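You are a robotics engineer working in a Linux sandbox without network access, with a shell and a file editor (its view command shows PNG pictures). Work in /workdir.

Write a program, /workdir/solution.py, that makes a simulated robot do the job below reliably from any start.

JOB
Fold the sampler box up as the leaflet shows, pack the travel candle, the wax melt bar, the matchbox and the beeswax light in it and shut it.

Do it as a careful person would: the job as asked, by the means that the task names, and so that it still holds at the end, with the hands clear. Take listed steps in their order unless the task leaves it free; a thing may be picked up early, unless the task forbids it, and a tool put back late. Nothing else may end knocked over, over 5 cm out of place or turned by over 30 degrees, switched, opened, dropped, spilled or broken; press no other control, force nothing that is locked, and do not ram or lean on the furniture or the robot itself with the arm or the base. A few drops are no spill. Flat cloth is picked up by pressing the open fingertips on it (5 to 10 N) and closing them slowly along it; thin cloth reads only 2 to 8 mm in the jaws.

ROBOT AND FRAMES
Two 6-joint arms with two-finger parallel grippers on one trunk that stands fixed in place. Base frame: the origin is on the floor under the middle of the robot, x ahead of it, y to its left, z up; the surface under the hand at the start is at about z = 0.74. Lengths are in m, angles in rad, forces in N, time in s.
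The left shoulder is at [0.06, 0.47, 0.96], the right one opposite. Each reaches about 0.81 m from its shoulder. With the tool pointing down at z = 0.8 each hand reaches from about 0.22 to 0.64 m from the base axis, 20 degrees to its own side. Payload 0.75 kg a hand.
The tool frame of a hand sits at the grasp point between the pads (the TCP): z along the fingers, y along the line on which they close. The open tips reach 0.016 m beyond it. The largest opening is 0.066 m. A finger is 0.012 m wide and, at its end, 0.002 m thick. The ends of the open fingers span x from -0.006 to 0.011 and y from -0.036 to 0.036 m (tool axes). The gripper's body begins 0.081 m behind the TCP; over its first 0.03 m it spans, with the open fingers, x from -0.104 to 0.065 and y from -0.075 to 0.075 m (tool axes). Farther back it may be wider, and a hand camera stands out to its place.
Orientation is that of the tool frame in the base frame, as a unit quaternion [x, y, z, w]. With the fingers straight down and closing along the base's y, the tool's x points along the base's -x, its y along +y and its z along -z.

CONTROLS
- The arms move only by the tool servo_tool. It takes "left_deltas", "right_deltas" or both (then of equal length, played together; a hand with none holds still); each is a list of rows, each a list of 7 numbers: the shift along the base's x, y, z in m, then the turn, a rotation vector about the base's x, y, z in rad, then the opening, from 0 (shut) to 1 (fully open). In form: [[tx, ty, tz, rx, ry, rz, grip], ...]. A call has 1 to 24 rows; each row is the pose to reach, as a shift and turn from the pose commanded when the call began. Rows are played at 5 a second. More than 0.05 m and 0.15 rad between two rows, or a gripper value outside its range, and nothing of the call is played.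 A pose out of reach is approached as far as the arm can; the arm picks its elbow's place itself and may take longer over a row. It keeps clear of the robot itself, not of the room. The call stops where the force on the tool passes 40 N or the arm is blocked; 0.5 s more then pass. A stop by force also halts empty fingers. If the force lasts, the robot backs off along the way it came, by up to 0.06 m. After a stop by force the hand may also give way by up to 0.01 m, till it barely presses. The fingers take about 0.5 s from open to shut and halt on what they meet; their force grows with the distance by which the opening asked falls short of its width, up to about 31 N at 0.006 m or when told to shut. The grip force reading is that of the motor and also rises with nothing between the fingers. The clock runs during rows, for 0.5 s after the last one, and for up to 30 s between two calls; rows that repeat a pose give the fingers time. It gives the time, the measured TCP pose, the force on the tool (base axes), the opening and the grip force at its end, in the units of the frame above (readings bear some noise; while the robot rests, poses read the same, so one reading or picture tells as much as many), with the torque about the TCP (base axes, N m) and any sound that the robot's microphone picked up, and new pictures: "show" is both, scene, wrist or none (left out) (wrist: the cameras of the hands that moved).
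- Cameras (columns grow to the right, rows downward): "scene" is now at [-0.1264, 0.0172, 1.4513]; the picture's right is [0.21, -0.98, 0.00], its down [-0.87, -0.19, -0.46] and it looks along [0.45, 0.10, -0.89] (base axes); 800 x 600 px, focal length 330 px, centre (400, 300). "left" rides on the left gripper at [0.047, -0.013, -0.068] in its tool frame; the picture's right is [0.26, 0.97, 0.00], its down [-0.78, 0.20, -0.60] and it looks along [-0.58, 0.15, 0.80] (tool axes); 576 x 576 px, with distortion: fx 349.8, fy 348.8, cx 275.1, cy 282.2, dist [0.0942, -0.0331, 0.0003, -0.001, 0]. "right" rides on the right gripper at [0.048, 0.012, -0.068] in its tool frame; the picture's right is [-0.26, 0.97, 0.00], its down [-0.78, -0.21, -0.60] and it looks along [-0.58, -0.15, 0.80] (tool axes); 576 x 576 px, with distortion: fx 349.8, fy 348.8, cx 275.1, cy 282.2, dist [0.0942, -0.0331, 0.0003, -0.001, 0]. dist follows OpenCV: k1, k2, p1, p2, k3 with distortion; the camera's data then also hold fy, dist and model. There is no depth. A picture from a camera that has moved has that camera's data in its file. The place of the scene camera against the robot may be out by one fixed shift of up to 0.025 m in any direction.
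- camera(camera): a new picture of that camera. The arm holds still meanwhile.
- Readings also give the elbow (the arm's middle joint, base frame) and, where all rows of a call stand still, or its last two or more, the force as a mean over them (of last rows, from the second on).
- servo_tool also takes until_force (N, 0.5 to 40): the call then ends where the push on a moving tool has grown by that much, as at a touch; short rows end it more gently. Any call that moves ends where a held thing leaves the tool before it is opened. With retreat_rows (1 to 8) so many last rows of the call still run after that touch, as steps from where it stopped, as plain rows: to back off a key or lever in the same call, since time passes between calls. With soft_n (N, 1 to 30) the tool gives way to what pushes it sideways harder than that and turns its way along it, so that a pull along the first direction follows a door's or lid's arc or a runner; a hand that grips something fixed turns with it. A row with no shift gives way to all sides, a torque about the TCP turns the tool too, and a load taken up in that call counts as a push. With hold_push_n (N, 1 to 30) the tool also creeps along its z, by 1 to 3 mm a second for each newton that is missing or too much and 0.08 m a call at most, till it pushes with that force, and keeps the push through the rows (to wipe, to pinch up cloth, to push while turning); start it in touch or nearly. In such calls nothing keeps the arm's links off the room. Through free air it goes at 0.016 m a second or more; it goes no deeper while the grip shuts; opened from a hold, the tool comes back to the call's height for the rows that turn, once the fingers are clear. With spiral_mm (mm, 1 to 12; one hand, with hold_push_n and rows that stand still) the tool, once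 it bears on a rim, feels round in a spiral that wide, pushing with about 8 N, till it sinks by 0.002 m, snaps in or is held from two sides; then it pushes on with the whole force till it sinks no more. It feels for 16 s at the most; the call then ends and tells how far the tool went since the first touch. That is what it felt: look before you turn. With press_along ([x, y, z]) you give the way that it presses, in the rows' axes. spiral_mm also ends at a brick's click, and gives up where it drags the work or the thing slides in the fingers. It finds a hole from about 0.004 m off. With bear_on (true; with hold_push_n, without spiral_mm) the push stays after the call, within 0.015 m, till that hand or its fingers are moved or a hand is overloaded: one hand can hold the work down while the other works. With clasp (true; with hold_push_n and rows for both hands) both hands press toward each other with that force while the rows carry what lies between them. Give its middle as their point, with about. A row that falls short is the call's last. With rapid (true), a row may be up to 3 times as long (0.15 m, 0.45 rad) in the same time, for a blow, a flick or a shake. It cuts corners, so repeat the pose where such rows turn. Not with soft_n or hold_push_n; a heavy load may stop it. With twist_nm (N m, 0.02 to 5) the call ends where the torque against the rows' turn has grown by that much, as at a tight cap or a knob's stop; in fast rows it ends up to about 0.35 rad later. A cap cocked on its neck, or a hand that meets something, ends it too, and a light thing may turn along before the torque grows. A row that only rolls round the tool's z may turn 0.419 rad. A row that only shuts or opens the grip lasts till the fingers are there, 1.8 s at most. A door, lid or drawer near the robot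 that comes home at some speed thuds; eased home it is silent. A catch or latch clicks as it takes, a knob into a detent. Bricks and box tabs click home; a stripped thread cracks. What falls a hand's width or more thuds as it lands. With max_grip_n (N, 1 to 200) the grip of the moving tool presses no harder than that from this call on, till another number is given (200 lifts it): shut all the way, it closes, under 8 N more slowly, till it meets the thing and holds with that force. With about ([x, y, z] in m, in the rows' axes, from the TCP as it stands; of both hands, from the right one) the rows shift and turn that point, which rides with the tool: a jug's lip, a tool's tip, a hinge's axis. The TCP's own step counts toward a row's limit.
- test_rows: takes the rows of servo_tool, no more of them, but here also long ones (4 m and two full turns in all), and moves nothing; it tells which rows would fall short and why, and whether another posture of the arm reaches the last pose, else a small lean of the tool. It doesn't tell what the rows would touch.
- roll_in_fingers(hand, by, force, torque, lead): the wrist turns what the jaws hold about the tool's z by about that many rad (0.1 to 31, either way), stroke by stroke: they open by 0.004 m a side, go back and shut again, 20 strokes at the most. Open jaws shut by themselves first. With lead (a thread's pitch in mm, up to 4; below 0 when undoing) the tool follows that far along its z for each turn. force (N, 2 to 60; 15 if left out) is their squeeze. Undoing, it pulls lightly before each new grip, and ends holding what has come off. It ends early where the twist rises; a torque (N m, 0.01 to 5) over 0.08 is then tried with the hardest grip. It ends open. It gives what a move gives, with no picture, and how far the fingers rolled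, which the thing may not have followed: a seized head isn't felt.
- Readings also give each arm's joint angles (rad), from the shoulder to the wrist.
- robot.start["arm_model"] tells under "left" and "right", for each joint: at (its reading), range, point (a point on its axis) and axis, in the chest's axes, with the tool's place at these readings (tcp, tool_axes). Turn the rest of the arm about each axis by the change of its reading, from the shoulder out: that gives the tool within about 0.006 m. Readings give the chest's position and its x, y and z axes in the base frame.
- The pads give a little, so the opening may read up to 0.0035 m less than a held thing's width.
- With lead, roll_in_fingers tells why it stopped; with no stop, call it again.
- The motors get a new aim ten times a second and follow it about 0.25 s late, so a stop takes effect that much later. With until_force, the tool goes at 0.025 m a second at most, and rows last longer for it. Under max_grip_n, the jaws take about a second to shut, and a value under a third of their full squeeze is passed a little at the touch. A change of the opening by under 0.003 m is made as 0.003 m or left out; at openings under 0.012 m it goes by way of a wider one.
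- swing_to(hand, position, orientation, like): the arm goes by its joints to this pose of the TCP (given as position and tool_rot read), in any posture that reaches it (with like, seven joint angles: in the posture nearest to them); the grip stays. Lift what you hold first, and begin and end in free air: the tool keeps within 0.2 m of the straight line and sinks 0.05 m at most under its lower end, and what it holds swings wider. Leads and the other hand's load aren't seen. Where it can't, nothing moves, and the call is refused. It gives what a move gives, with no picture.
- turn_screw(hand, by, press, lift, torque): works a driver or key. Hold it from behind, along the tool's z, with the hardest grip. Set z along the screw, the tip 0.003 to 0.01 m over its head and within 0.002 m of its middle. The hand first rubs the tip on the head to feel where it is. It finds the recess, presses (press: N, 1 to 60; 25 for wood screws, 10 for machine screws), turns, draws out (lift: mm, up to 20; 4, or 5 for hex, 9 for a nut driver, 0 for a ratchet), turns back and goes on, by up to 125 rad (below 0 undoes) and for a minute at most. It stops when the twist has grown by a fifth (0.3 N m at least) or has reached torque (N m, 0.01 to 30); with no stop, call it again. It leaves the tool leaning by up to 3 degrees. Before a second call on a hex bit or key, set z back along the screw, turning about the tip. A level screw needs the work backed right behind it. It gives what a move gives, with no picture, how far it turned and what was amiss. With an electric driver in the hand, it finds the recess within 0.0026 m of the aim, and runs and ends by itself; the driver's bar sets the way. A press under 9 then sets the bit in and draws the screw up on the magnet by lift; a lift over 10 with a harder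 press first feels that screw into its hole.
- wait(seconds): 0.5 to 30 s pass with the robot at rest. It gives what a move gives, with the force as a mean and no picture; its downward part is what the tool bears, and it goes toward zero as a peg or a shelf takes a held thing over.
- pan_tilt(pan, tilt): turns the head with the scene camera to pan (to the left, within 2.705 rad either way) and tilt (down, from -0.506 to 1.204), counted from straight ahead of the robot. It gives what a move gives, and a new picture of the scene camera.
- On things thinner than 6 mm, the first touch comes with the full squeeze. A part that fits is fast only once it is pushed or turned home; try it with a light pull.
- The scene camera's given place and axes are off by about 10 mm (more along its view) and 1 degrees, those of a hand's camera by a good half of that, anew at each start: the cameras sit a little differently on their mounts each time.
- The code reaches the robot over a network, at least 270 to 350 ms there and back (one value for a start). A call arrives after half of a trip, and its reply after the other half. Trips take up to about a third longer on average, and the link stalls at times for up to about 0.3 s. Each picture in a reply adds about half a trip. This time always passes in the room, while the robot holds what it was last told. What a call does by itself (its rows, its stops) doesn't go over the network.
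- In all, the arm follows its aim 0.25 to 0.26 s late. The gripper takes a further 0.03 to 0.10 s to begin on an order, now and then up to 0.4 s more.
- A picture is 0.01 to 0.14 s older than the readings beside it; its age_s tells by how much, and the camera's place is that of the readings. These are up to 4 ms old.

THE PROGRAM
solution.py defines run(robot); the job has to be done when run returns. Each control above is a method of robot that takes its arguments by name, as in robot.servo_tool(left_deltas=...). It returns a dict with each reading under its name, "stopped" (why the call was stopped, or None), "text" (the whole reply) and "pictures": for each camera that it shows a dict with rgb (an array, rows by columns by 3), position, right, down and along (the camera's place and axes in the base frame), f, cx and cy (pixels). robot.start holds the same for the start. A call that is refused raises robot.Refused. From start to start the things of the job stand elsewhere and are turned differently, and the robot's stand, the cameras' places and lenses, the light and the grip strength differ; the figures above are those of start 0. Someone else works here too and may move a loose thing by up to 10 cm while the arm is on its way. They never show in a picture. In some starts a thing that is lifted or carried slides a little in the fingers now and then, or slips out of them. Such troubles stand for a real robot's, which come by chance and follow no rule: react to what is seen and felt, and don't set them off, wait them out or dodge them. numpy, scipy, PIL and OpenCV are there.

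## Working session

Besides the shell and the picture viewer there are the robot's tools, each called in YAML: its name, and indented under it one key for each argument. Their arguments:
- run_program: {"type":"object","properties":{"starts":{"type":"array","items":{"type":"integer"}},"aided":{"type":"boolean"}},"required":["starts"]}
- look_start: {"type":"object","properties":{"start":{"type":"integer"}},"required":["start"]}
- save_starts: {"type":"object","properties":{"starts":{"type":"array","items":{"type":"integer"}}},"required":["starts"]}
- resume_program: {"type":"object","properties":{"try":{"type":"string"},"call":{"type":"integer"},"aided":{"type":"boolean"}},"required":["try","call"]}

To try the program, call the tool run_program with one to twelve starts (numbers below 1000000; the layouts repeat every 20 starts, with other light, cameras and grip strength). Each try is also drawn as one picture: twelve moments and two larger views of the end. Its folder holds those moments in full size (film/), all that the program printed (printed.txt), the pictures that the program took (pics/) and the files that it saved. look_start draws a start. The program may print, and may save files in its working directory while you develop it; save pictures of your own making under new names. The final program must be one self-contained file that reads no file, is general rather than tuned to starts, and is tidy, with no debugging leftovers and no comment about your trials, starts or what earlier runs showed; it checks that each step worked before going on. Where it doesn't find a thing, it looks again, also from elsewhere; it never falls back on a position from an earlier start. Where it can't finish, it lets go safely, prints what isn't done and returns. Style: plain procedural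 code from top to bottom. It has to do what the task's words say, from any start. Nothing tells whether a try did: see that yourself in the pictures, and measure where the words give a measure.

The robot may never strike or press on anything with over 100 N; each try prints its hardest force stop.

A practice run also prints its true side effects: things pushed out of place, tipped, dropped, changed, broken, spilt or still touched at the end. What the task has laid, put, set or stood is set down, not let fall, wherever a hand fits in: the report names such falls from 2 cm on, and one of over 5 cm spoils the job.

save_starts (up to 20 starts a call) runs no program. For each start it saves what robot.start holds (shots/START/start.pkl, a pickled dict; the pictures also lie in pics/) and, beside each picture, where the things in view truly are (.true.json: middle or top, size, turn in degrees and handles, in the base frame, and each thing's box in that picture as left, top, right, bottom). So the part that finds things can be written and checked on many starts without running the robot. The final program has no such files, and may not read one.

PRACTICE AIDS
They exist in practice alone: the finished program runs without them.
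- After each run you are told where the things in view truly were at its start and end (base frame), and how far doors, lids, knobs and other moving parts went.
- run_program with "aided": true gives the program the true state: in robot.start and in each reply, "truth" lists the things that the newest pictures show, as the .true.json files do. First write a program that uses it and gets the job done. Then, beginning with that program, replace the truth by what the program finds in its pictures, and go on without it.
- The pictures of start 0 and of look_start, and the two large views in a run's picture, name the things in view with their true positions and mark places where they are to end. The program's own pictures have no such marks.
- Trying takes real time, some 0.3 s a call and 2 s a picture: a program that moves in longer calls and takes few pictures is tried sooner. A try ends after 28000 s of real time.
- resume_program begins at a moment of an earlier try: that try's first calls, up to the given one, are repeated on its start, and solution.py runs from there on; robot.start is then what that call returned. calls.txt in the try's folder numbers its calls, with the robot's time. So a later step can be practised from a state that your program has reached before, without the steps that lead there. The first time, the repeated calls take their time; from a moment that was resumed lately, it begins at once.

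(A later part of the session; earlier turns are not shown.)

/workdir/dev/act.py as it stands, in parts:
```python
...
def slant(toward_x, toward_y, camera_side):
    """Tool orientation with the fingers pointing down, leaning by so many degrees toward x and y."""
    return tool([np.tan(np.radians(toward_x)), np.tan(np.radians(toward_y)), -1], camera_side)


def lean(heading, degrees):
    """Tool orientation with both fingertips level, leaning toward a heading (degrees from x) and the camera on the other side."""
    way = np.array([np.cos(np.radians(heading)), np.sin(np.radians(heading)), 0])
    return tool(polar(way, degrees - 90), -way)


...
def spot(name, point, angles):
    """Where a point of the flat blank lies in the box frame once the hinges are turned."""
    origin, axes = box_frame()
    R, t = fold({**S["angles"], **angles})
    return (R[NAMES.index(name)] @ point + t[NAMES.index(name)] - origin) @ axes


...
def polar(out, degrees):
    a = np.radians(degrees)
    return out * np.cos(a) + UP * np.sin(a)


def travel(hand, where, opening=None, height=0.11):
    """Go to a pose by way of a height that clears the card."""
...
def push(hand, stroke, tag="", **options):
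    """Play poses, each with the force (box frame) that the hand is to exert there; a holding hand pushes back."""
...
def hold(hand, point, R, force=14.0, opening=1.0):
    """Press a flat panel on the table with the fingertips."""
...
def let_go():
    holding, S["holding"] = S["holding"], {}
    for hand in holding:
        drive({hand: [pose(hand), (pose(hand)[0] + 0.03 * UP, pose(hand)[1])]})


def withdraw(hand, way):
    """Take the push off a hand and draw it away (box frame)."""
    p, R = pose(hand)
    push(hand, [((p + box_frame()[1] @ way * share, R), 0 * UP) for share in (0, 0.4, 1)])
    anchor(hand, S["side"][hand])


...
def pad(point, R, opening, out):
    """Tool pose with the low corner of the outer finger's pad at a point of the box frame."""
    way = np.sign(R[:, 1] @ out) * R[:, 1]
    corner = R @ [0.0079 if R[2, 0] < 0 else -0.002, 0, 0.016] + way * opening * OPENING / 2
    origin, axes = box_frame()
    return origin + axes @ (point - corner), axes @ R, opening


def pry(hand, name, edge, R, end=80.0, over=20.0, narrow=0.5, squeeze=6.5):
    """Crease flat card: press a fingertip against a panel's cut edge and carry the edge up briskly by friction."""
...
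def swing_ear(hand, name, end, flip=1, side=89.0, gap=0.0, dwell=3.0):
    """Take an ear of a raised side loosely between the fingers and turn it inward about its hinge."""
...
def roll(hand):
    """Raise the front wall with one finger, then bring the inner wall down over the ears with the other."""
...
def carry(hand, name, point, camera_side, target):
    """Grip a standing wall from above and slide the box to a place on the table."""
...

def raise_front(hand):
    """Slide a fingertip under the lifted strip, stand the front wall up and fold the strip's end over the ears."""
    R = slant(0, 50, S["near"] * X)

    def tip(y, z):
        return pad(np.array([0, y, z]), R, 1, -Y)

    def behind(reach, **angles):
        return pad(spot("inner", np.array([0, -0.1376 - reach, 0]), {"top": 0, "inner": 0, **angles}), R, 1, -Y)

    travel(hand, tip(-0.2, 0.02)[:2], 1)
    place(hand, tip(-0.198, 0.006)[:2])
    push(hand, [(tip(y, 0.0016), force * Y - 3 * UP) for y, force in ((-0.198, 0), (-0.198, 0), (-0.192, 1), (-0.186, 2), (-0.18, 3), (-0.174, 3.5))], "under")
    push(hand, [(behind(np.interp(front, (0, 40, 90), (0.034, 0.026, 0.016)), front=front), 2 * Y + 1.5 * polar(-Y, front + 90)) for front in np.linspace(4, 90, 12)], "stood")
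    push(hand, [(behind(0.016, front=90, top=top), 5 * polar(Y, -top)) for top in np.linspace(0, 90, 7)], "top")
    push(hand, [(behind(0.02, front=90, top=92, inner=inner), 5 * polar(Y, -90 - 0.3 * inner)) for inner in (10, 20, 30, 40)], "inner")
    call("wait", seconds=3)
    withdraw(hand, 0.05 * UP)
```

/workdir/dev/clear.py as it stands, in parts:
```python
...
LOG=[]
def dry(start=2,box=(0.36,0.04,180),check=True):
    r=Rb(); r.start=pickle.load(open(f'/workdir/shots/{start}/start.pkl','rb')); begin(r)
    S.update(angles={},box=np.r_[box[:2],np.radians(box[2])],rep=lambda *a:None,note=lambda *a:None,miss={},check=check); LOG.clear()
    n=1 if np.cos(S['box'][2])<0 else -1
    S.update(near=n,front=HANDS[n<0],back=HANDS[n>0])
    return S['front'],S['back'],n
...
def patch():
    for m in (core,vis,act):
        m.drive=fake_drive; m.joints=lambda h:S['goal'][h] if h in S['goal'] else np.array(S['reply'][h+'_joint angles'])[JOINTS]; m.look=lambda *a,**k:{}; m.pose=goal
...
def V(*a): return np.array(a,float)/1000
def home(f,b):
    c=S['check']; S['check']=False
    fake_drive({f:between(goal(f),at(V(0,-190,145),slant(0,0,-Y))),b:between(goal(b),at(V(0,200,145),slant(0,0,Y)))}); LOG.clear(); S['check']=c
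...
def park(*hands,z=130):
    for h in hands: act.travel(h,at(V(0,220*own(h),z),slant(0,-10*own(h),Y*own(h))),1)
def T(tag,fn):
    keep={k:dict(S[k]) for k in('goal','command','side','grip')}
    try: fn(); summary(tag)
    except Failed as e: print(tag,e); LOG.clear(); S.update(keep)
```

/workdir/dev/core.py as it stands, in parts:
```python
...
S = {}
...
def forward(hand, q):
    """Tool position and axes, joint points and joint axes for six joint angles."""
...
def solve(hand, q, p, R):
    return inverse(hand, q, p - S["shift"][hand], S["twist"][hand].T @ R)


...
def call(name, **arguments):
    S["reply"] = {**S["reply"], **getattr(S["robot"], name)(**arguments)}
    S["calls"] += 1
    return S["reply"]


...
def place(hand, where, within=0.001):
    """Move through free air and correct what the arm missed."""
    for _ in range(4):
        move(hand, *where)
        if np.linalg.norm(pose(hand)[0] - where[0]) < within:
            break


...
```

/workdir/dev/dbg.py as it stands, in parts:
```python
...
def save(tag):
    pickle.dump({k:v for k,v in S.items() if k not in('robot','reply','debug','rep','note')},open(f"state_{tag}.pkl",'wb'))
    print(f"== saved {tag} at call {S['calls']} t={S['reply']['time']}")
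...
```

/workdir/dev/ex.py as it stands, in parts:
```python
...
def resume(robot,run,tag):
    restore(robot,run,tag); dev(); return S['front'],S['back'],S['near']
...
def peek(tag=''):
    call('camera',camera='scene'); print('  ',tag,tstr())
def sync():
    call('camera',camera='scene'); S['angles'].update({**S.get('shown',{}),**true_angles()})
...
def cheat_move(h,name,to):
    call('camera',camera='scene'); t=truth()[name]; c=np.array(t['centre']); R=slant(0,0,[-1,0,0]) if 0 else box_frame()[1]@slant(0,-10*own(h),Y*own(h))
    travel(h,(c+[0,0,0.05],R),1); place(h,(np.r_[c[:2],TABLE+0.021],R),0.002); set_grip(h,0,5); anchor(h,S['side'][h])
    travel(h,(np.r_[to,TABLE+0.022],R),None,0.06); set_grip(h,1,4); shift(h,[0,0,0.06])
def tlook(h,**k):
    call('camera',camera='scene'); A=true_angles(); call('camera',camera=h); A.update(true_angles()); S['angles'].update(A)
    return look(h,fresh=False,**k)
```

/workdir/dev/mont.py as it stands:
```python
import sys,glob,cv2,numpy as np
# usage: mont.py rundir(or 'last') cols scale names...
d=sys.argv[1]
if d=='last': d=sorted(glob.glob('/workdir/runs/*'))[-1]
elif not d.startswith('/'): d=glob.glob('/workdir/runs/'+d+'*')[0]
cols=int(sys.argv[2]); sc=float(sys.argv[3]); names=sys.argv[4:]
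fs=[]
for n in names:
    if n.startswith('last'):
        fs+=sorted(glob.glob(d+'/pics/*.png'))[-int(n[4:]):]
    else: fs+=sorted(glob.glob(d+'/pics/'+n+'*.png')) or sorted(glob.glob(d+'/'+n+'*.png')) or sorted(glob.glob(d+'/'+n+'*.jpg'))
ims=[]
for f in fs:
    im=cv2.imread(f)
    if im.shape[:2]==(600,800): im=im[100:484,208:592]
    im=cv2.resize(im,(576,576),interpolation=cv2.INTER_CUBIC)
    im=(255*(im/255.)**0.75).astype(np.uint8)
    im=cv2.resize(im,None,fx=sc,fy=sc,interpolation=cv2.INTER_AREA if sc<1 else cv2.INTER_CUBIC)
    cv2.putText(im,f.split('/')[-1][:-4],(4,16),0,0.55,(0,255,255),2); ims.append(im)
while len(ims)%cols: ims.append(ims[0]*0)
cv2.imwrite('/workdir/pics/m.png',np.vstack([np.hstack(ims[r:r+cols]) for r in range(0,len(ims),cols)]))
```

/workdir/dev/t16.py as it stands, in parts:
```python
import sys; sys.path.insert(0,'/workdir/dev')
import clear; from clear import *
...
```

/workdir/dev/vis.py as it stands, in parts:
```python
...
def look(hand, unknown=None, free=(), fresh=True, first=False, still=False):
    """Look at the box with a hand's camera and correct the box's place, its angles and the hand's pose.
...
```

resume_program:
  try: "057_start2"
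  call: 387
  aided: true

```text
start 2: the program ran to its end; ended at 934 s after 22 calls; force stops 1, the hardest at 40 N; side effects: sampler is still touched; picture: runs/061_start2/film.png
truly, at the start (base frame, m): sampler box middle [0.409, 0.002, 0.741], turned -174.0 degrees; travel candle middle [0.472, -0.392, 0.75], turned -117.0 degrees; sampler box inside top [0.409, 0.0, 0.743], turned -174.0 degrees; wax melt bar middle [0.298, -0.356, 0.749], turned -61.0 degrees; matchbox middle [0.671, -0.171, 0.748], turned 128.0 degrees; beeswax light middle [0.515, 0.232, 0.749], turned 166.0 degrees; sampler box right side middle [0.299, -0.009, 0.741], turned to 0.0 degrees (shut 90.0, open 0.0); sampler box front wall middle [0.398, 0.108, 0.741], turned to -0.0 degrees (shut 90.0, open 0.0); sampler box right front ear middle [0.288, 0.098, 0.741], turned to -0.0 degrees (shut 90.0, open 0.0); sampler box right lid wing middle [0.33, -0.218, 0.741], turned to 0.0 degrees (shut 90.0, open 0.0); sampler box wall top middle [0.396, 0.135, 0.741], turned to -0.0 degrees (shut 90.0, open 0.0); sampler box lid middle [0.43, -0.204, 0.741], turned to 0.0 degrees (shut 90.0, open 0.0); sampler box inner wall middle [0.393, 0.163, 0.741], turned to 0.0 degrees (shut 90.0, open 0.0); sampler box right back ear middle [0.31, -0.114, 0.741], turned to 0.0 degrees (shut 90.0, open 0.0); sampler box back wall middle [0.42, -0.104, 0.741], turned to -0.0 degrees (shut 90.0, open 0.0); sampler box lid flap middle [0.44, -0.3, 0.741], turned to 0.0 degrees (shut 90.0, open 0.0)
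truly, at the end (base frame, m): sampler box middle [0.415, -0.024, 0.741], turned -180.0 degrees; travel candle middle [0.472, -0.392, 0.75], turned -117.0 degrees; sampler box inside top [0.415, -0.025, 0.743], turned -180.0 degrees; wax melt bar middle [0.362, -0.439, 0.749], turned -83.0 degrees; matchbox middle [0.671, -0.171, 0.748], turned 128.0 degrees; beeswax light middle [0.419, 0.42, 0.749], turned 166.0 degrees; sampler box back wall middle [0.415, -0.13, 0.742], turned to 0.2 degrees (shut 90.0, open 0.0); sampler box left back ear middle [0.476, -0.112, 0.767], turned to 68.7 degrees (shut 90.0, open 0.0); sampler box right back ear middle [0.353, -0.112, 0.767], turned to 68.7 degrees (shut 90.0, open 0.0); sampler box left side middle [0.502, -0.024, 0.766], turned to 88.5 degrees (shut 90.0, open 0.0); sampler box right side middle [0.327, -0.024, 0.766], turned to 88.1 degrees (shut 90.0, open 0.0); sampler box inner wall middle [0.415, 0.131, 0.764], turned to 2.1 degrees (shut 90.0, open 0.0); sampler box lid middle [0.415, -0.231, 0.742], turned to -0.2 degrees (shut 90.0, open 0.0); sampler box left front ear middle [0.473, 0.062, 0.767], turned to 75.9 degrees (shut 90.0, open 0.0); sampler box right front ear middle [0.356, 0.062, 0.767], turned to 75.3 degrees (shut 90.0, open 0.0); sampler box front wall middle [0.415, 0.082, 0.744], turned to 4.7 degrees (shut 90.0, open 0.0)
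truly, parts that move: sampler box right side turns from 90 (shut) to 0 (open) degrees: 0 at the start, 0 to 89.6 on the way, 88.1 at the end; sampler box front wall turns from 90 (shut) to 0 (open) degrees: -0 at the start, -0 to 4.7 on the way, 4.7 at the end; sampler box right front ear turns from 90 (shut) to 0 (open) degrees: -0 at the start, -0 to 75.3 on the way, 75.3 at the end; sampler box right lid wing turns from 90 (shut) to 0 (open) degrees: 0 at the start, 0 to 0 on the way, 0 at the end; sampler box wall top turns from 90 (shut) to 0 (open) degrees: -0 at the start, -0.3 to 30.5 on the way, 30.4 at the end; sampler box lid turns from 90 (shut) to 0 (open) degrees: 0 at the start, -0.2 to 0 on the way, -0.2 at the end; sampler box inner wall turns from 90 (shut) to 0 (open) degrees: 0 at the start, 0 to 17.7 on the way, 2.1 at the end; sampler box right back ear turns from 90 (shut) to 0 (open) degrees: 0 at the start, 0 to 71 on the way, 68.7 at the end
   z error -1.2
#391 pried l tip=(6.1 -136.2 36.6) miss=(-11.0 -11.4 0.6) F=(3 -15 5) w=66.0  TRUE top=28 inner=18 box=(416 -23 0) -180
#394 look l 0.81 rot=(0.1 -0.1 0.1) d=(-0.4 -1.0 -1.2) top=10[2, 4] TRUE  box=(416 -23 0) -180
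stopped: stopped in row 7 (left hand): the force on the tool passed its limit at 40 N (the readings are from after the stop); the commanded pose is now the measured one
#400 under l tip=(1.8 -172.7 26.9) miss=(0.5 0.0 -1.0) F=(-2 4 0) w=64.9  TRUE top=7 box=(416 -23 0) -180
#401 stood l tip=(12.3 -57.0 98.0) miss=(2.1 -3.2 -4.6) F=(5 -4 2) w=65.6  TRUE front=5 top=30 side+=88 bear+=69 side-=88 box=(415 -23 0) -180
#402 top l tip=(10.5 -45.8 61.9) miss=(1.3 -2.5 -2.6) F=(5 -4 1) w=65.6  TRUE  box=(415 -23 0) -180
#403 inner l tip=(9.4 -49.1 46.2) miss=(1.7 -3.2 -3.7) F=(-2 1 2) w=65.6  TRUE  box=(415 -23 0) -180
#409 look l 0.79 rot=(-0.0 0.2 -0.0) d=(1.8 -1.3 -0.8)  TRUE  box=(415 -24 0) -180
== saved a at call 409 t=932.0
{('side', 1): 88.1, 'front': 4.7, 'top': 30.5, 'inner': 2.1, 'back': 0.2, ('front ear', 1): 75.3, ('back ear', 1): 68.7, ('side', -1): 88.5, ('front ear', -1): 75.9, ('back ear', -1): 68.7, 'lid': -0.2, 'flap': 0.2, ('wing', 1): 0.1, ('wing', -1): 0.2}
== saved z at call 409 t=932.0
```

```bash
cd /workdir; tail -n 24 runs/061*/calls.txt | cut -c1-220; ls runs/061*/pics | tail; python3 dev/mont.py last 3 0.7 fit394 last5
```

```text
386 882.7 s camera
387 883.3 s camera
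388 887.6 s servo_tool
389 888.9 s servo_tool
390 891.0 s servo_tool
391 894.0 s servo_tool
392 896.1 s servo_tool
393 900.2 s servo_tool
394 900.6 s camera
395 905.4 s servo_tool
396 906.6 s servo_tool
397 907.9 s servo_tool
398 909.2 s servo_tool
399 910.5 s servo_tool
400 912.7 s servo_tool
401 916.6 s servo_tool
402 919.7 s servo_tool
403 922.0 s servo_tool
404 926.2 s wait
405 927.9 s servo_tool
406 932.0 s servo_tool
407 932.4 s camera
408 933.0 s camera
409 933.5 s camera
461_left.json
461_left.png
461_right.json
461_right.png
466_scene.json
466_scene.png
467_scene.json
467_scene.png
468_left.json
468_left.png
```

View /workdir/pics/m.png

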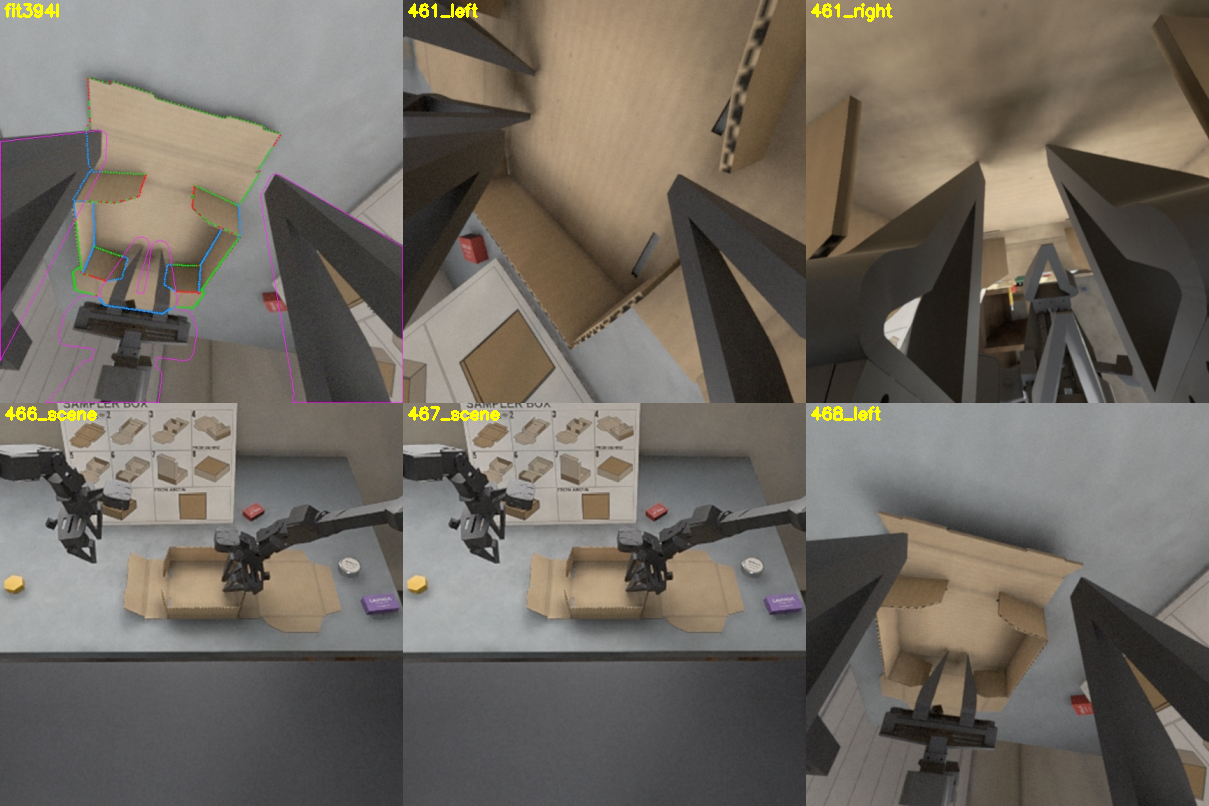

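```bash
cd /workdir; cat > dev/t17.py <<'EOF'
import sys; sys.path.insert(0,'/workdir/dev')
import clear; from clear import *
clear.patch(); from act import *; import act
act.call=lambda *a,**k:None
f,b,n=dry(2,(0.415,-0.025,180),check=False); home(f,b); park(f,b)
print(np.round(S['arm'][f]['range'],2).tolist())
for L in (30,40,50,60):
  for side in (n*X,-n*X):
    for y,z in ((-198,2),(-174,2),(-140,60),(-83,70),(-57,54)):
        q=S['goal'][f]
        w=pad(V(0,y,z),slant(0,L,side),1,-Y)
        for _ in range(3): q,sh=solve(f,q,*w[:2])
        p,R,pts,ax=forward(f,q); J=np.vstack([np.cross(ax,p-pts).T,ax.T])
        print(L,side[0],y,z,np.round(q,2),'short %.3f'%sh,'gain',np.round(np.linalg.norm(np.linalg.inv(J.T)[:3],axis=0),1))
    break
EOF
python3 dev/t17.py
```

```text
[[-3.01, 3.01], [-1.78, 1.18], [0.07, 3.07], [-3.01, 3.01], [-1.79, 2.16], [-3.01, 3.01]]
30 1.0 -198 2 [ 0.55  0.6   1.83  0.86  0.6  -0.15] short 0.000 gain [2.4 3.3 4.5 3.8 2.5 4.9]
30 1.0 -174 2 [ 0.6   0.63  1.77  0.83  0.59 -0.07] short 0.000 gain [2.3 3.3 4.7 3.7 2.5 4.8]
30 1.0 -140 60 [0.66 0.55 1.66 0.66 0.7  0.19] short 0.000 gain [2.2 3.3 4.9 2.5 2.9 3.9]
30 1.0 -83 70 [0.76 0.64 1.46 0.57 0.75 0.39] short 0.000 gain [2.1 3.4 5.6 2.1 3.1 3.5]
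30 1.0 -57 54 [0.79 0.72 1.37 0.55 0.74 0.44] short 0.000 gain [2.  3.5 6.  2.2 3.2 3.5]
40 1.0 -198 2 [ 0.48  0.61  1.9   1.22  0.65 -0.54] short 0.000 gain [2.5 3.3 4.4 4.3 1.8 5.3]
40 1.0 -174 2 [ 0.53  0.64  1.85  1.21  0.64 -0.48] short 0.000 gain [2.4 3.3 4.5 4.4 1.8 5.3]
40 1.0 -140 60 [ 0.6   0.54  1.77  1.02  0.67 -0.18] short 0.000 gain [2.3 3.3 4.7 3.6 2.3 4.8]
40 1.0 -83 70 [0.7  0.6  1.59 0.92 0.67 0.04] short 0.000 gain [2.2 3.3 5.1 3.4 2.5 4.7]
40 1.0 -57 54 [0.74 0.68 1.51 0.91 0.65 0.08] short 0.000 gain [2.1 3.4 5.4 3.6 2.5 4.8]
50 1.0 -198 2 [ 0.41  0.65  1.95  1.47  0.79 -0.83] short 0.000 gain [2.6 3.3 4.3 4.  1.4 4.8]
50 1.0 -174 2 [ 0.46  0.67  1.9   1.48  0.76 -0.79] short 0.000 gain [2.5 3.3 4.4 4.1 1.4 4.9]
50 1.0 -140 60 [ 0.54  0.55  1.85  1.35  0.74 -0.53] short 0.000 gain [2.4 3.3 4.5 3.8 1.8 4.9]
50 1.0 -83 70 [ 0.65  0.6   1.7   1.3   0.69 -0.35] short 0.000 gain [2.3 3.3 4.8 4.  1.9 5.1]
50 1.0 -57 54 [ 0.69  0.68  1.62  1.31  0.66 -0.33] short 0.000 gain [2.2 3.3 5.1 4.3 1.8 5.4]
60 1.0 -198 2 [ 0.34  0.72  1.97  1.62  0.96 -1.03] short 0.000 gain [2.7 3.3 4.3 3.4 1.2 4.2]
60 1.0 -174 2 [ 0.4   0.73  1.93  1.66  0.93 -1.01] short 0.000 gain [2.6 3.3 4.3 3.5 1.2 4.2]
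60 1.0 -140 60 [ 0.48  0.59  1.9   1.59  0.88 -0.8 ] short 0.000 gain [2.5 3.3 4.4 3.5 1.5 4.4]
60 1.0 -83 70 [ 0.6   0.63  1.77  1.6   0.8  -0.68] short 0.000 gain [2.3 3.3 4.7 3.7 1.6 4.7]
60 1.0 -57 54 [ 0.65  0.7   1.69  1.63  0.76 -0.67] short 0.000 gain [2.3 3.3 4.9 3.9 1.5 4.8]
```

```bash
cd /workdir; python3 - <<'EOF'
s=open('dev/act.py').read()
a=s.index("def raise_front(")
s=s[:a]+'''def raise_front(hand):
    """Slide a fingertip under the lifted strip, stand the front wall up and fold the strip's end over the ears."""
    R = slant(0, 50, S["near"] * X)
    front0, top0 = S["angles"].get("front", 0.0), S["angles"]["top"] + S["angles"].get("inner", 0.0)

    def behind(reach, front, top, inner=0.0, gap=0.0):
        point = spot("inner", np.array([0, -0.1376 - reach, -gap]), {"front": front, "top": top, "inner": inner})
        return pad(np.r_[point[:2], max(point[2], 0.004)], R, 1, -Y)

    travel(hand, behind(0.062, front0, top0, gap=0.008)[:2], 1)
    place(hand, behind(0.056, front0, top0, gap=0.008)[:2], 0.002)
    stroke = [(behind(reach, front0, top0, gap=gap), 0 * UP) for reach, gap in ((0.046, 0.008), (0.036, 0.006), (0.028, 0.003))]
    for share in np.linspace(0, 1, 12):
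        front, top = front0 + share * (90 - front0), top0 + min(10, 50 * share)
        stroke.append((behind(0.026 - 0.008 * share, front, top), 2.5 * polar(-Y, front + top + 90)))
    push(hand, stroke, "stood")
    push(hand, [(behind(0.018, 90, top), 2 * Y + 3 * polar(Y, -top)) for top in np.linspace(top0 + 10, 90, 6)], "top")
    push(hand, [(behind(0.022, 90, 92, inner), 2 * Y - 5 * UP) for inner in (10, 20, 30, 40)], "inner")
    call("wait", seconds=3)
    withdraw(hand, 0.05 * UP)
'''
open('dev/act.py','w').write(s)
EOF
cat > solution.py <<'EOF'
import sys; sys.path.insert(0,'/workdir/dev')
from ex import *
@guarded
def run(robot):
    f,b,n=resume(robot,'061','a'); S['quiet']=('down','dwelt','in')
    raise_front(f); park(f); sync(); tlook(f); save('a'); print({k:S['angles'][k] for k in('front','top','inner')})
    if S['angles']['front']>40: roll(f); peek(); save('b')
EOF
```

```text
(no output)
```

resume_program:
  try: "061_start2"
  call: 409
  aided: true

```text
start 2: the program ran to its end; ended at 960 s after 11 calls; force stops 1, the hardest at 40 N; side effects: sampler is still touched; picture: runs/062_start2/film.png
truly, at the start (base frame, m): sampler box middle [0.409, 0.002, 0.741], turned -174.0 degrees; travel candle middle [0.472, -0.392, 0.75], turned -117.0 degrees; sampler box inside top [0.409, 0.0, 0.743], turned -174.0 degrees; wax melt bar middle [0.298, -0.356, 0.749], turned -61.0 degrees; matchbox middle [0.671, -0.171, 0.748], turned 128.0 degrees; beeswax light middle [0.515, 0.232, 0.749], turned 166.0 degrees; sampler box right side middle [0.299, -0.009, 0.741], turned to 0.0 degrees (shut 90.0, open 0.0); sampler box front wall middle [0.398, 0.108, 0.741], turned to -0.0 degrees (shut 90.0, open 0.0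); sampler box right front ear middle [0.288, 0.098, 0.741], turned to -0.0 degrees (shut 90.0, open 0.0); sampler box right lid wing middle [0.33, -0.218, 0.741], turned to 0.0 degrees (shut 90.0, open 0.0); sampler box wall top middle [0.396, 0.135, 0.741], turned to -0.0 degrees (shut 90.0, open 0.0); sampler box lid middle [0.43, -0.204, 0.741], turned to 0.0 degrees (shut 90.0, open 0.0); sampler box inner wall middle [0.393, 0.163, 0.741], turned to 0.0 degrees (shut 90.0, open 0.0); sampler box right back ear middle [0.31, -0.114, 0.741], turned to 0.0 degrees (shut 90.0, open 0.0); sampler box back wall middle [0.42, -0.104, 0.741], turned to -0.0 degrees (shut 90.0, open 0.0); sampler box lid flap middle [0.44, -0.3, 0.741], turned to 0.0 degrees (shut 90.0, open 0.0)
truly, at the end (base frame, m): sampler box middle [0.415, -0.024, 0.741], turned -180.0 degrees; travel candle middle [0.472, -0.392, 0.75], turned -117.0 degrees; sampler box inside top [0.415, -0.026, 0.743], turned -180.0 degrees; wax melt bar middle [0.362, -0.439, 0.749], turned -83.0 degrees; matchbox middle [0.671, -0.171, 0.748], turned 128.0 degrees; beeswax light middle [0.419, 0.42, 0.749], turned 166.0 degrees; sampler box back wall middle [0.415, -0.13, 0.742], turned to 0.2 degrees (shut 90.0, open 0.0); sampler box left back ear middle [0.477, -0.112, 0.767], turned to 67.8 degrees (shut 90.0, open 0.0); sampler box right back ear middle [0.352, -0.112, 0.767], turned to 68.3 degrees (shut 90.0, open 0.0); sampler box left side middle [0.502, -0.024, 0.766], turned to 87.9 degrees (shut 90.0, open 0.0); sampler box right side middle [0.327, -0.024, 0.766], turned to 87.1 degrees (shut 90.0, open 0.0); sampler box inner wall middle [0.414, 0.13, 0.766], turned to 2.8 degrees (shut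 90.0, open 0.0); sampler box lid middle [0.415, -0.231, 0.742], turned to -0.2 degrees (shut 90.0, open 0.0); sampler box left front ear middle [0.474, 0.061, 0.767], turned to 75.9 degrees (shut 90.0, open 0.0); sampler box right front ear middle [0.355, 0.062, 0.767], turned to 75.3 degrees (shut 90.0, open 0.0); sampler box front wall middle [0.414, 0.082, 0.744], turned to 4.9 degrees (shut 90.0, open 0.0)
truly, parts that move: sampler box right side turns from 90 (shut) to 0 (open) degrees: 0 at the start, 0 to 89.6 on the way, 87.1 at the end; sampler box front wall turns from 90 (shut) to 0 (open) degrees: -0 at the start, -0 to 4.9 on the way, 4.9 at the end; sampler box right front ear turns from 90 (shut) to 0 (open) degrees: -0 at the start, -0 to 75.3 on the way, 75.3 at the end; sampler box right lid wing turns from 90 (shut) to 0 (open) degrees: 0 at the start, 0 to 0 on the way, 0 at the end; sampler box wall top turns from 90 (shut) to 0 (open) degrees: -0 at the start, -0.3 to 34 on the way, 34 at the end; sampler box lid turns from 90 (shut) to 0 (open) degrees: 0 at the start, -0.2 to 0 on the way, -0.2 at the end; sampler box inner wall turns from 90 (shut) to 0 (open) degrees: 0 at the start, 0 to 17.7 on the way, 2.8 at the end; sampler box right back ear turns from 90 (shut) to 0 (open) degrees: 0 at the start, 0 to 71 on the way, 68.3 at the end
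#412 stood l tip=(7.7 -42.9 92.8) miss=(-1.5 -0.5 0.1) F=(4 -5 1) w=65.6  TRUE top=34 box=(415 -24 0) -180
#413 top l tip=(8.2 -34.3 71.2) miss=(-2.4 0.2 -0.7) F=(5 -5 3) w=65.6  TRUE  box=(415 -24 0) -180
#414 inner l tip=(10.8 -37.5 50.7) miss=(-1.4 0.1 -1.0) F=(-2 0 1) w=65.6  TRUE  box=(415 -24 0) -180
#420 look l 0.78 rot=(-0.0 -0.0 -0.1) d=(0.3 -0.2 -0.6)  TRUE  box=(415 -24 0) -180
== saved a at call 420 t=958.4
{'front': 4.9, 'top': 34.0, 'inner': 2.8}
== saved z at call 420 t=958.4
```

```bash
cd /workdir; ls runs/062*/film runs/062*/pics; tail -n 12 runs/062*/calls.txt
```

```text
runs/062_start2/film:
00_883s.png
01_883s.png
02_932s.png
03_932s.png
04_932s.png
05_959s.png
06_959s.png
07_959s.png
08_959s.png
09_959s.png
10_960s.png
11_960s.png

runs/062_start2/pics:
469_left.json
469_left.png
472_left.json
472_left.png
472_right.json
472_right.png
473_left.json
473_left.png
473_right.json
473_right.png
474_left.json
474_left.png
474_right.json
474_right.png
478_scene.json
478_scene.png
479_scene.json
479_scene.png
480_left.json
480_left.png
409 933.5 s camera
410 938.2 s servo_tool
411 939.5 s servo_tool
412 943.6 s servo_tool
413 946.3 s servo_tool
414 948.5 s servo_tool
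415 952.8 s wait
416 954.5 s servo_tool
417 958.4 s servo_tool
418 958.8 s camera
419 959.3 s camera
420 959.9 s camera
```

View /workdir/runs/062_start2/film.png

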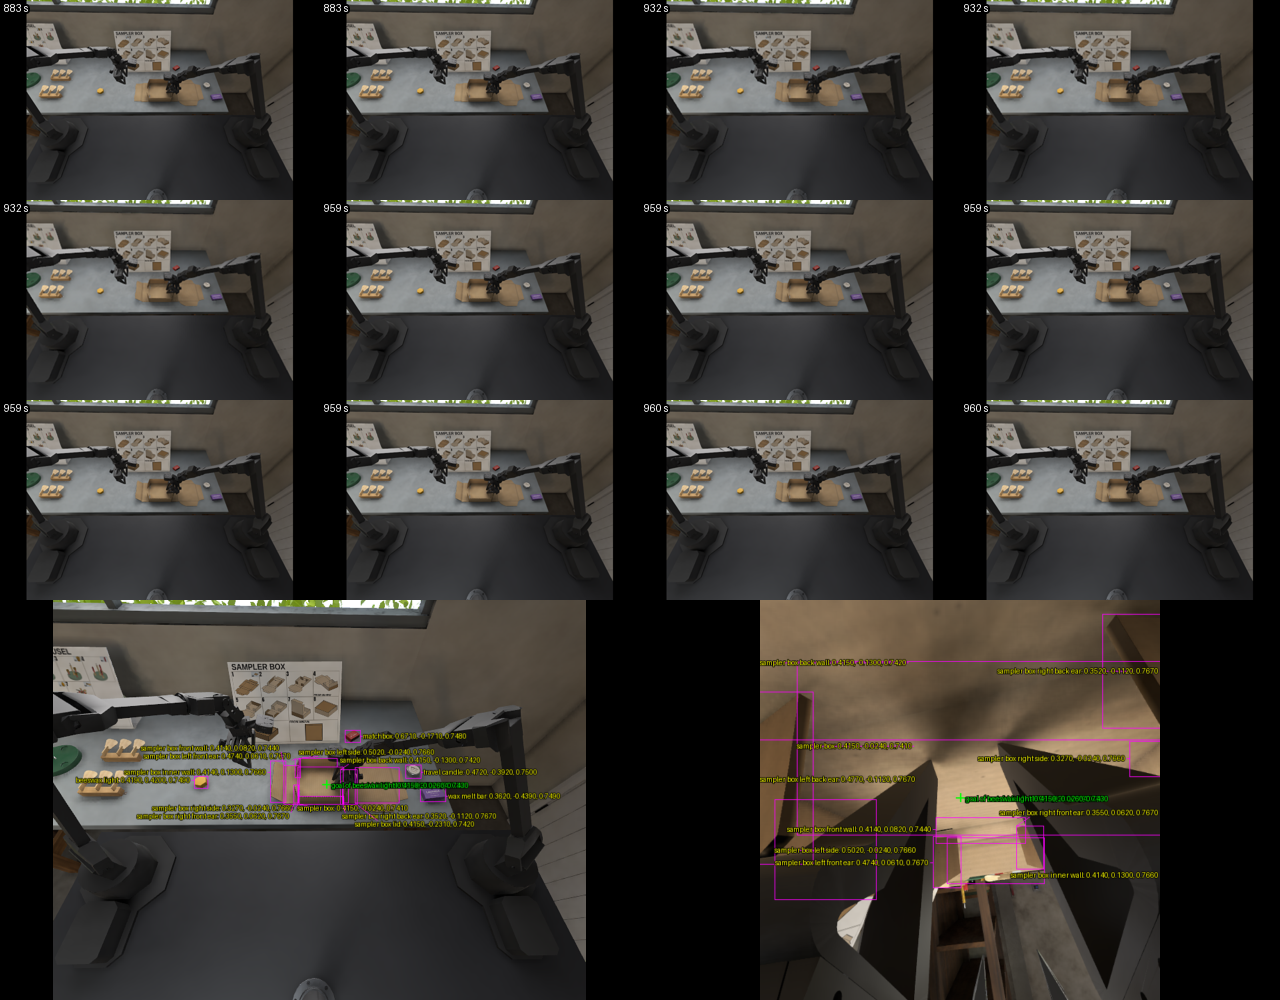

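```bash
cd /workdir; sed -i 's/^    push(hand, stroke, "stood")/    for one in stroke[:10]: push(hand, [one], "stood")\n    return/' dev/act.py
cat > solution.py <<'EOF'
import sys; sys.path.insert(0,'/workdir/dev')
from ex import *
@guarded
def run(robot):
    f,b,n=resume(robot,'061','a'); S['quiet']=('down','dwelt','in')
    raise_front(f)
EOF
```

```text
(no output)
```

resume_program:
  try: "061_start2"
  call: 409
  aided: true

```text
start 2: the program ran to its end; ended at 956 s after 12 calls; force stops 0; side effects: sampler is still touched; sampler inner is still touched; sampler right back ear is still touched; sampler left back ear is still touched; picture: runs/063_start2/film.png
truly, at the start (base frame, m): sampler box middle [0.409, 0.002, 0.741], turned -174.0 degrees; travel candle middle [0.472, -0.392, 0.75], turned -117.0 degrees; sampler box inside top [0.409, 0.0, 0.743], turned -174.0 degrees; wax melt bar middle [0.298, -0.356, 0.749], turned -61.0 degrees; matchbox middle [0.671, -0.171, 0.748], turned 128.0 degrees; beeswax light middle [0.515, 0.232, 0.749], turned 166.0 degrees; sampler box right side middle [0.299, -0.009, 0.741], turned to 0.0 degrees (shut 90.0, open 0.0); sampler box front wall middle [0.398, 0.108, 0.741], turned to -0.0 degrees (shut 90.0, open 0.0); sampler box right front ear middle [0.288, 0.098, 0.741], turned to -0.0 degrees (shut 90.0, open 0.0); sampler box right lid wing middle [0.33, -0.218, 0.741], turned to 0.0 degrees (shut 90.0, open 0.0); sampler box wall top middle [0.396, 0.135, 0.741], turned to -0.0 degrees (shut 90.0, open 0.0); sampler box lid middle [0.43, -0.204, 0.741], turned to 0.0 degrees (shut 90.0, open 0.0); sampler box inner wall middle [0.393, 0.163, 0.741], turned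 to 0.0 degrees (shut 90.0, open 0.0); sampler box right back ear middle [0.31, -0.114, 0.741], turned to 0.0 degrees (shut 90.0, open 0.0); sampler box back wall middle [0.42, -0.104, 0.741], turned to -0.0 degrees (shut 90.0, open 0.0); sampler box lid flap middle [0.44, -0.3, 0.741], turned to 0.0 degrees (shut 90.0, open 0.0)
truly, at the end (base frame, m): sampler box middle [0.415, -0.024, 0.741], turned -180.0 degrees; travel candle middle [0.472, -0.392, 0.75], turned -117.0 degrees; sampler box inside top [0.415, -0.026, 0.743], turned -180.0 degrees; wax melt bar middle [0.362, -0.439, 0.749], turned -83.0 degrees; matchbox middle [0.671, -0.171, 0.748], turned 128.0 degrees; beeswax light middle [0.419, 0.42, 0.749], turned 166.0 degrees; sampler box back wall middle [0.415, -0.13, 0.742], turned to 0.2 degrees (shut 90.0, open 0.0); sampler box inner wall middle [0.415, 0.096, 0.789], turned to 13.0 degrees (shut 90.0, open 0.0); sampler box left back ear middle [0.477, -0.112, 0.767], turned to 68.6 degrees (shut 90.0, open 0.0); sampler box right back ear middle [0.353, -0.112, 0.767], turned to 68.6 degrees (shut 90.0, open 0.0); sampler box wall top middle [0.415, 0.103, 0.762], turned to 72.7 degrees (shut 90.0, open 0.0); sampler box front wall middle [0.415, 0.081, 0.75], turned to 20.7 degrees (shut 90.0, open 0.0); sampler box right front ear middle [0.355, 0.062, 0.767], turned to 75.6 degrees (shut 90.0, open 0.0); sampler box left front ear middle [0.474, 0.061, 0.767], turned to 77.1 degrees (shut 90.0, open 0.0); sampler box left side middle [0.502, -0.024, 0.766], turned to 87.7 degrees (shut 90.0, open 0.0); sampler box right side middle [0.327, -0.024, 0.766], turned to 87.1 degrees (shut 90.0, open 0.0)
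truly, parts that move: sampler box right side turns from 90 (shut) to 0 (open) degrees: 0 at the start, 0 to 88.1 on the way, 87.1 at the end; sampler box front wall turns from 90 (shut) to 0 (open) degrees: -0 at the start, -0 to 20.9 on the way, 20.7 at the end; sampler box right front ear turns from 90 (shut) to 0 (open) degrees: -0 at the start, -0 to 75.6 on the way, 75.6 at the end; sampler box right lid wing turns from 90 (shut) to 0 (open) degrees: 0 at the start, 0 to 0 on the way, 0 at the end; sampler box wall top turns from 90 (shut) to 0 (open) degrees: -0 at the start, -0 to 72.7 on the way, 72.7 at the end; sampler box lid turns from 90 (shut) to 0 (open) degrees: 0 at the start, -0.2 to 0 on the way, -0.2 at the end; sampler box inner wall turns from 90 (shut) to 0 (open) degrees: 0 at the start, 0 to 13 on the way, 13 at the end; sampler box right back ear turns from 90 (shut) to 0 (open) degrees: 0 at the start, 0 to 68.7 on the way, 68.6 at the end
#412 stood l tip=(6.0 -157.5 55.4) miss=(1.0 -0.4 0.2) F=(5 -3 2) w=65.6  TRUE  box=(415 -24 0) -180
#413 stood l tip=(4.4 -148.2 51.2) miss=(-0.6 -0.2 0.5) F=(4 -3 3) w=65.6  TRUE  box=(415 -24 0) -180
#414 stood l tip=(4.4 -139.5 49.0) miss=(-0.7 0.3 0.8) F=(4 -3 3) w=65.6  TRUE  box=(415 -24 0) -180
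#415 stood l tip=(3.7 -131.4 55.2) miss=(-0.7 -0.3 0.4) F=(0 -2 -4) w=65.6  TRUE front=7 box=(415 -24 0) -180
#416 stood l tip=(2.9 -125.0 65.6) miss=(-2.3 -0.4 -0.4) F=(0 -2 -4) w=65.6  TRUE front=13 top=35 box=(415 -24 0) -180
#417 stood l tip=(3.4 -117.4 73.4) miss=(-2.7 -0.8 -2.0) F=(-0 -1 -5) w=66.0  TRUE front=16 top=43 inner=6 box=(415 -24 0) -180
#418 stood l tip=(3.8 -111.3 79.0) miss=(-2.9 -2.0 -3.3) F=(1 -3 -5) w=66.0  TRUE front=19 top=49 box=(415 -24 1) -180
#419 stood l tip=(3.9 -104.8 84.9) miss=(-3.4 -3.0 -3.2) F=(-0 -4 -6) w=66.0  TRUE front=21 top=55 box=(415 -24 1) -180
#420 stood l tip=(3.2 -96.5 91.6) miss=(-4.4 -2.8 -1.0) F=(1 -3 -3) w=66.0  TRUE top=64 inner=12 box=(415 -24 0) -180
#421 stood l tip=(4.3 -88.0 93.6) miss=(-3.9 -2.8 -2.3) F=(6 -7 2) w=65.6  TRUE top=72 box=(415 -24 0) -180
== saved z at call 421 t=955.7
```

```bash
cd /workdir; cat > dev/t16.py <<'EOF'
import sys; sys.path.insert(0,'/workdir/dev')
import clear; from clear import *
clear.patch(); from act import *; import act
act.call=lambda *a,**k:None
for start in (2,1):
 for e0 in (-17,):
  for box,which in (((0.415,0.075),'front'),((0.415,-0.024),'front'),((0.415,-0.024),'back'),((0.40,-0.01),'back'),((0.40,-0.01),'front'),((0.39,0.0),'back'),((0.39,0.0),'front')):
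    m=1 if start==2 else -1
    f,b,n=dry(start,(box[0],box[1]*m,180 if m>0 else 0),check=False); home(f,b); park(f,b); LOG.clear()
    S['angles']={('side',n):88,('side',-n):88,**{(e+' ear',s):e0 for e in('front','back') for s in(1,-1)}}
    h=f if which=='front' else b
    for s in (n,-n):
        T(f'{start} {e0} {box} {which} {"near" if s==n else "far"}',lambda:swing_ear(h,(which+' ear',s),150))
EOF
python3 dev/t16.py; cat runs/051*/solution.py
```

```text
2 -17 (0.415, 0.075) front near | 
2 -17 (0.415, 0.075) front far | 
2 -17 (0.415, -0.024) front near | 
2 -17 (0.415, -0.024) front far | reach l=2
2 -17 (0.415, -0.024) back near | 
2 -17 (0.415, -0.024) back far | reach r=22
2 -17 (0.4, -0.01) back near | 
2 -17 (0.4, -0.01) back far | reach r=23
2 -17 (0.4, -0.01) front near | 
2 -17 (0.4, -0.01) front far | reach l=8
2 -17 (0.39, 0.0) back near | 
2 -17 (0.39, 0.0) back far | reach r=23
2 -17 (0.39, 0.0) front near | 
2 -17 (0.39, 0.0) front far | reach l=22
1 -17 (0.415, 0.075) front near | 
1 -17 (0.415, 0.075) front far | 
1 -17 (0.415, -0.024) front near | 
1 -17 (0.415, -0.024) front far | reach r=2
1 -17 (0.415, -0.024) back near | 
1 -17 (0.415, -0.024) back far | reach l=22
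1 -17 (0.4, -0.01) back near | 
1 -17 (0.4, -0.01) back far | reach l=23
1 -17 (0.4, -0.01) front near | 
1 -17 (0.4, -0.01) front far | reach r=9
1 -17 (0.39, 0.0) back near | 
1 -17 (0.39, 0.0) back far | reach l=23
1 -17 (0.39, 0.0) front near | 
1 -17 (0.39, 0.0) front far | reach r=23
import sys; sys.path.insert(0,'/workdir/dev')
from ex import *
@guarded
def run(robot):
    f,b,n=resume(robot,'050','a'); S['quiet']=('down','in'); sync()
    cheat_move(b,'wax melt bar',(0.365,-0.44)); park(b)
    hold(b,V(0,190,2.8),lean(-90,20),10); sync()
    ears=[(e+' ear',s) for e in('front','back') for s in (n,-n)]; sides=[('side',n),('side',-n)]
    for s in (n,-n):
        look(f,free=ears[:2]); sync()
        swing_ear(f,('front ear',s),130); park(f); sync(); peek('ear')
    let_go(); park(b); look(b); sync(); save('a')
    carry(b,('side',n),V(124*n,40,0),Y,np.array([0.415,-0.025,np.pi])); park(b,f); peek('carried')
    hold(f,V(0,-160,2.8),lean(90,20),10); sync()
    for s in (n,-n):
        look(b,free=ears[2:]); sync()
        swing_ear(b,('back ear',s),130); park(b); sync(); peek('ear')
    let_go(); park(f); sync(); print(S['angles']); save('b')
```

```bash
cd /workdir; python3 - <<'EOF'
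s=open('dev/act.py').read()
s=s.replace('    for one in stroke[:10]: push(hand, [one], "stood")\n    return','    push(hand, stroke, "stood")')
open('dev/act.py','w').write(s)
EOF
cat > solution.py <<'EOF'
import sys; sys.path.insert(0,'/workdir/dev')
from ex import *
@guarded
def run(robot):
    f,b,n=resume(robot,'050','a'); S['quiet']=('down','in','ear'); sync()
    cheat_move(b,'wax melt bar',(0.365,-0.44)); park(b)
    hold(b,V(0,190,2.8),lean(-90,20),10); sync(); S['show']=None
    ears=[(e+' ear',s) for e in('front','back') for s in (n,-n)]; sides=[('side',n),('side',-n)]
    for s in (n,-n):
        tlook(f)
        swing_ear(f,('front ear',s),152); park(f)
    tlook(f); let_go(); park(b); tlook(b); save('a')
    carry(b,('side',n),V(124*n,40,0),Y,np.array([0.415,-0.025,np.pi])); park(b,f); peek('carried')
    hold(f,V(0,-160,2.8),lean(90,20),10); sync()
    for s in (n,-n):
        tlook(b)
        swing_ear(b,('back ear',s),152); park(b)
    let_go(); park(f); tlook(f); tlook(b); print(S['angles']); S['show']='wrist'; save('b')
    hold(b,V(0,35,2.8),lean(-90,30),13,0.5); tlook(f); save('c')
    pry(f,'top',V(0,-185.8,0),slant(0,8,X*n),38,squeeze=6.5); park(f); look(f,unknown={'top':(0,40)}); save('d')
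EOF
```

```text
(no output)
```

resume_program:
  try: "050_start2"
  call: 268
  aided: true

```text
start 2: the program ran to its end; ended at 891 s after 120 calls; force stops 0; side effects: sampler is still touched; picture: runs/064_start2/film.png
truly, at the start (base frame, m): sampler box middle [0.409, 0.002, 0.741], turned -174.0 degrees; travel candle middle [0.472, -0.392, 0.75], turned -117.0 degrees; sampler box inside top [0.409, 0.0, 0.743], turned -174.0 degrees; wax melt bar middle [0.298, -0.356, 0.749], turned -61.0 degrees; matchbox middle [0.671, -0.171, 0.748], turned 128.0 degrees; beeswax light middle [0.515, 0.232, 0.749], turned 166.0 degrees; sampler box right side middle [0.299, -0.009, 0.741], turned to 0.0 degrees (shut 90.0, open 0.0); sampler box front wall middle [0.398, 0.108, 0.741], turned to -0.0 degrees (shut 90.0, open 0.0); sampler box right front ear middle [0.288, 0.098, 0.741], turned to -0.0 degrees (shut 90.0, open 0.0); sampler box right lid wing middle [0.33, -0.218, 0.741], turned to 0.0 degrees (shut 90.0, open 0.0); sampler box wall top middle [0.396, 0.135, 0.741], turned to -0.0 degrees (shut 90.0, open 0.0); sampler box lid middle [0.43, -0.204, 0.741], turned to 0.0 degrees (shut 90.0, open 0.0); sampler box inner wall middle [0.393, 0.163, 0.741], turned to 0.0 degrees (shut 90.0, open 0.0); sampler box right back ear middle [0.31, -0.114, 0.741], turned to 0.0 degrees (shut 90.0, open 0.0); sampler box back wall middle [0.42, -0.104, 0.741], turned to -0.0 degrees (shut 90.0, open 0.0); sampler box lid flap middle [0.44, -0.3, 0.741], turned to 0.0 degrees (shut 90.0, open 0.0)
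truly, at the end (base frame, m): sampler box middle [0.415, -0.025, 0.741], turned 179.0 degrees; travel candle middle [0.472, -0.392, 0.75], turned -117.0 degrees; sampler box inside top [0.415, -0.027, 0.743], turned 179.0 degrees; wax melt bar middle [0.361, -0.439, 0.749], turned -84.0 degrees; matchbox middle [0.671, -0.171, 0.748], turned 128.0 degrees; beeswax light middle [0.419, 0.42, 0.749], turned 166.0 degrees; sampler box back wall middle [0.413, -0.131, 0.741], turned to 0.2 degrees (shut 90.0, open 0.0); sampler box left back ear middle [0.472, -0.107, 0.765], turned to 85.5 degrees (shut 90.0, open 0.0); sampler box right back ear middle [0.353, -0.107, 0.767], turned to 80.6 degrees (shut 90.0, open 0.0); sampler box left side middle [0.501, -0.027, 0.766], turned to 91.9 degrees (shut 90.0, open 0.0); sampler box right side middle [0.328, -0.023, 0.766], turned to 88.1 degrees (shut 90.0, open 0.0); sampler box left front ear middle [0.473, 0.053, 0.765], turned to 87.3 degrees (shut 90.0, open 0.0); sampler box right front ear middle [0.358, 0.059, 0.767], turned to 79.8 degrees (shut 90.0, open 0.0); sampler box front wall middle [0.417, 0.081, 0.742], turned to 0.1 degrees (shut 90.0, open 0.0); sampler box inner wall middle [0.418, 0.136, 0.744], turned to -0.6 degrees (shut 90.0, open 0.0); sampler box lid middle [0.411, -0.232, 0.742], turned to -0.2 degrees (shut 90.0, open 0.0)
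truly, parts that move: sampler box right side turns from 90 (shut) to 0 (open) degrees: 0 at the start, 0 to 94.1 on the way, 88.1 at the end; sampler box front wall turns from 90 (shut) to 0 (open) degrees: -0 at the start, -1.3 to 4.9 on the way, 0.1 at the end; sampler box right front ear turns from 90 (shut) to 0 (open) degrees: -0 at the start, -39.6 to 138 on the way, 79.8 at the end; sampler box right lid wing turns from 90 (shut) to 0 (open) degrees: 0 at the start, 0 to 0.2 on the way, 0.1 at the end; sampler box wall top turns from 90 (shut) to 0 (open) degrees: -0 at the start, -0.4 to 19.5 on the way, 4.8 at the end; sampler box lid turns from 90 (shut) to 0 (open) degrees: 0 at the start, -0.2 to 0.8 on the way, -0.2 at the end; sampler box inner wall turns from 90 (shut) to 0 (open) degrees: 0 at the start, -0.6 to 14.9 on the way, -0.6 at the end; sampler box right back ear turns from 90 (shut) to 0 (open) degrees: 0 at the start, -39.6 to 139.8 on the way, 80.6 at the end
#280 look r 0.92 rot=(0.0 -0.1 -2.0) d=(-2.5 -0.6 -0.2)  TRUE  box=(413 74 0) -178
#286 look l 0.89 rot=(-0.3 -0.3 0.2) d=(-1.9 0.4 0.5)  TRUE  box=(413 73 1) -178
#300 look l 0.79 rot=(0.1 -0.0 -0.9) d=(8.9 2.4 0.9)  TRUE  box=(407 71 1) -177
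#314 look l 0.56 rot=(-0.0 0.1 0.1) d=(-0.2 0.3 0.4)  TRUE  box=(407 71 1) -177
#318 look r 0.62 rot=(-0.1 -0.1 -0.2) d=(-0.6 -1.6 0.7)  TRUE fear+=80 fear-=88 box=(408 71 1) -177
== saved a at call 318 t=748.6
   carried TRUE  box=(418 -23 1) 180
#330 look l 0.67 rot=(-0.0 0.3 0.4) d=(-2.6 -1.0 -0.9)  TRUE  box=(418 -23 1) 180
#338 look r 0.80 rot=(0.1 0.3 -0.3) d=(0.7 -0.8 -0.0)  TRUE side+=92 box=(418 -23 1) 180
#350 look r 0.80 rot=(0.0 -0.0 0.6) d=(4.1 -0.3 -0.1)  TRUE side+=88 box=(416 -23 1) 179
#367 look l 0.75 rot=(-0.1 0.1 0.5) d=(-1.5 0.2 0.1)  TRUE bear+=81 box=(415 -23 1) 179
#369 look r 0.79 rot=(-0.0 0.1 -0.3) d=(-0.0 -0.1 0.1)  TRUE  box=(415 -23 1) 179
{('side', 1): 88.1, 'front': -0.0, 'top': -0.3, 'inner': 0.3, 'back': 0.0, ('front ear', 1): 79.8, ('back ear', 1): 80.7, ('side', -1): 96.7, ('front ear', -1): 87.4, ('back ear', -1): -45.1, 'lid': -0.0, 'flap': 0.2, ('wing', 1): 0.1, ('wing', -1): 0.2}
== saved b at call 369 t=855.4
#371 look r 0.76 rot=(0.3 -0.1 -1.5) d=(-4.0 3.5 -3.2)  TRUE side-=90 bear-=88 box=(415 -23 1) 179
#378 look l 0.79 rot=(-0.2 -0.2 1.6) d=(-6.1 -2.7 -1.6)  TRUE side-=92 bear-=86 box=(416 -23 0) 179
== saved c at call 378 t=868.3
   z error -0.9
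#385 pried l tip=(8.1 -139.6 34.6) miss=(-9.4 -15.5 -1.6) F=(7 -16 4) w=66.0  TRUE front=5 top=20 inner=15 box=(415 -25 0) 179
#388 look l 0.79 rot=(0.0 -0.2 0.1) d=(-0.2 -0.6 -1.4) top=7[1, 4] TRUE  box=(415 -25 0) 179
== saved d at call 388 t=890.0
== saved z at call 388 t=890.0
```

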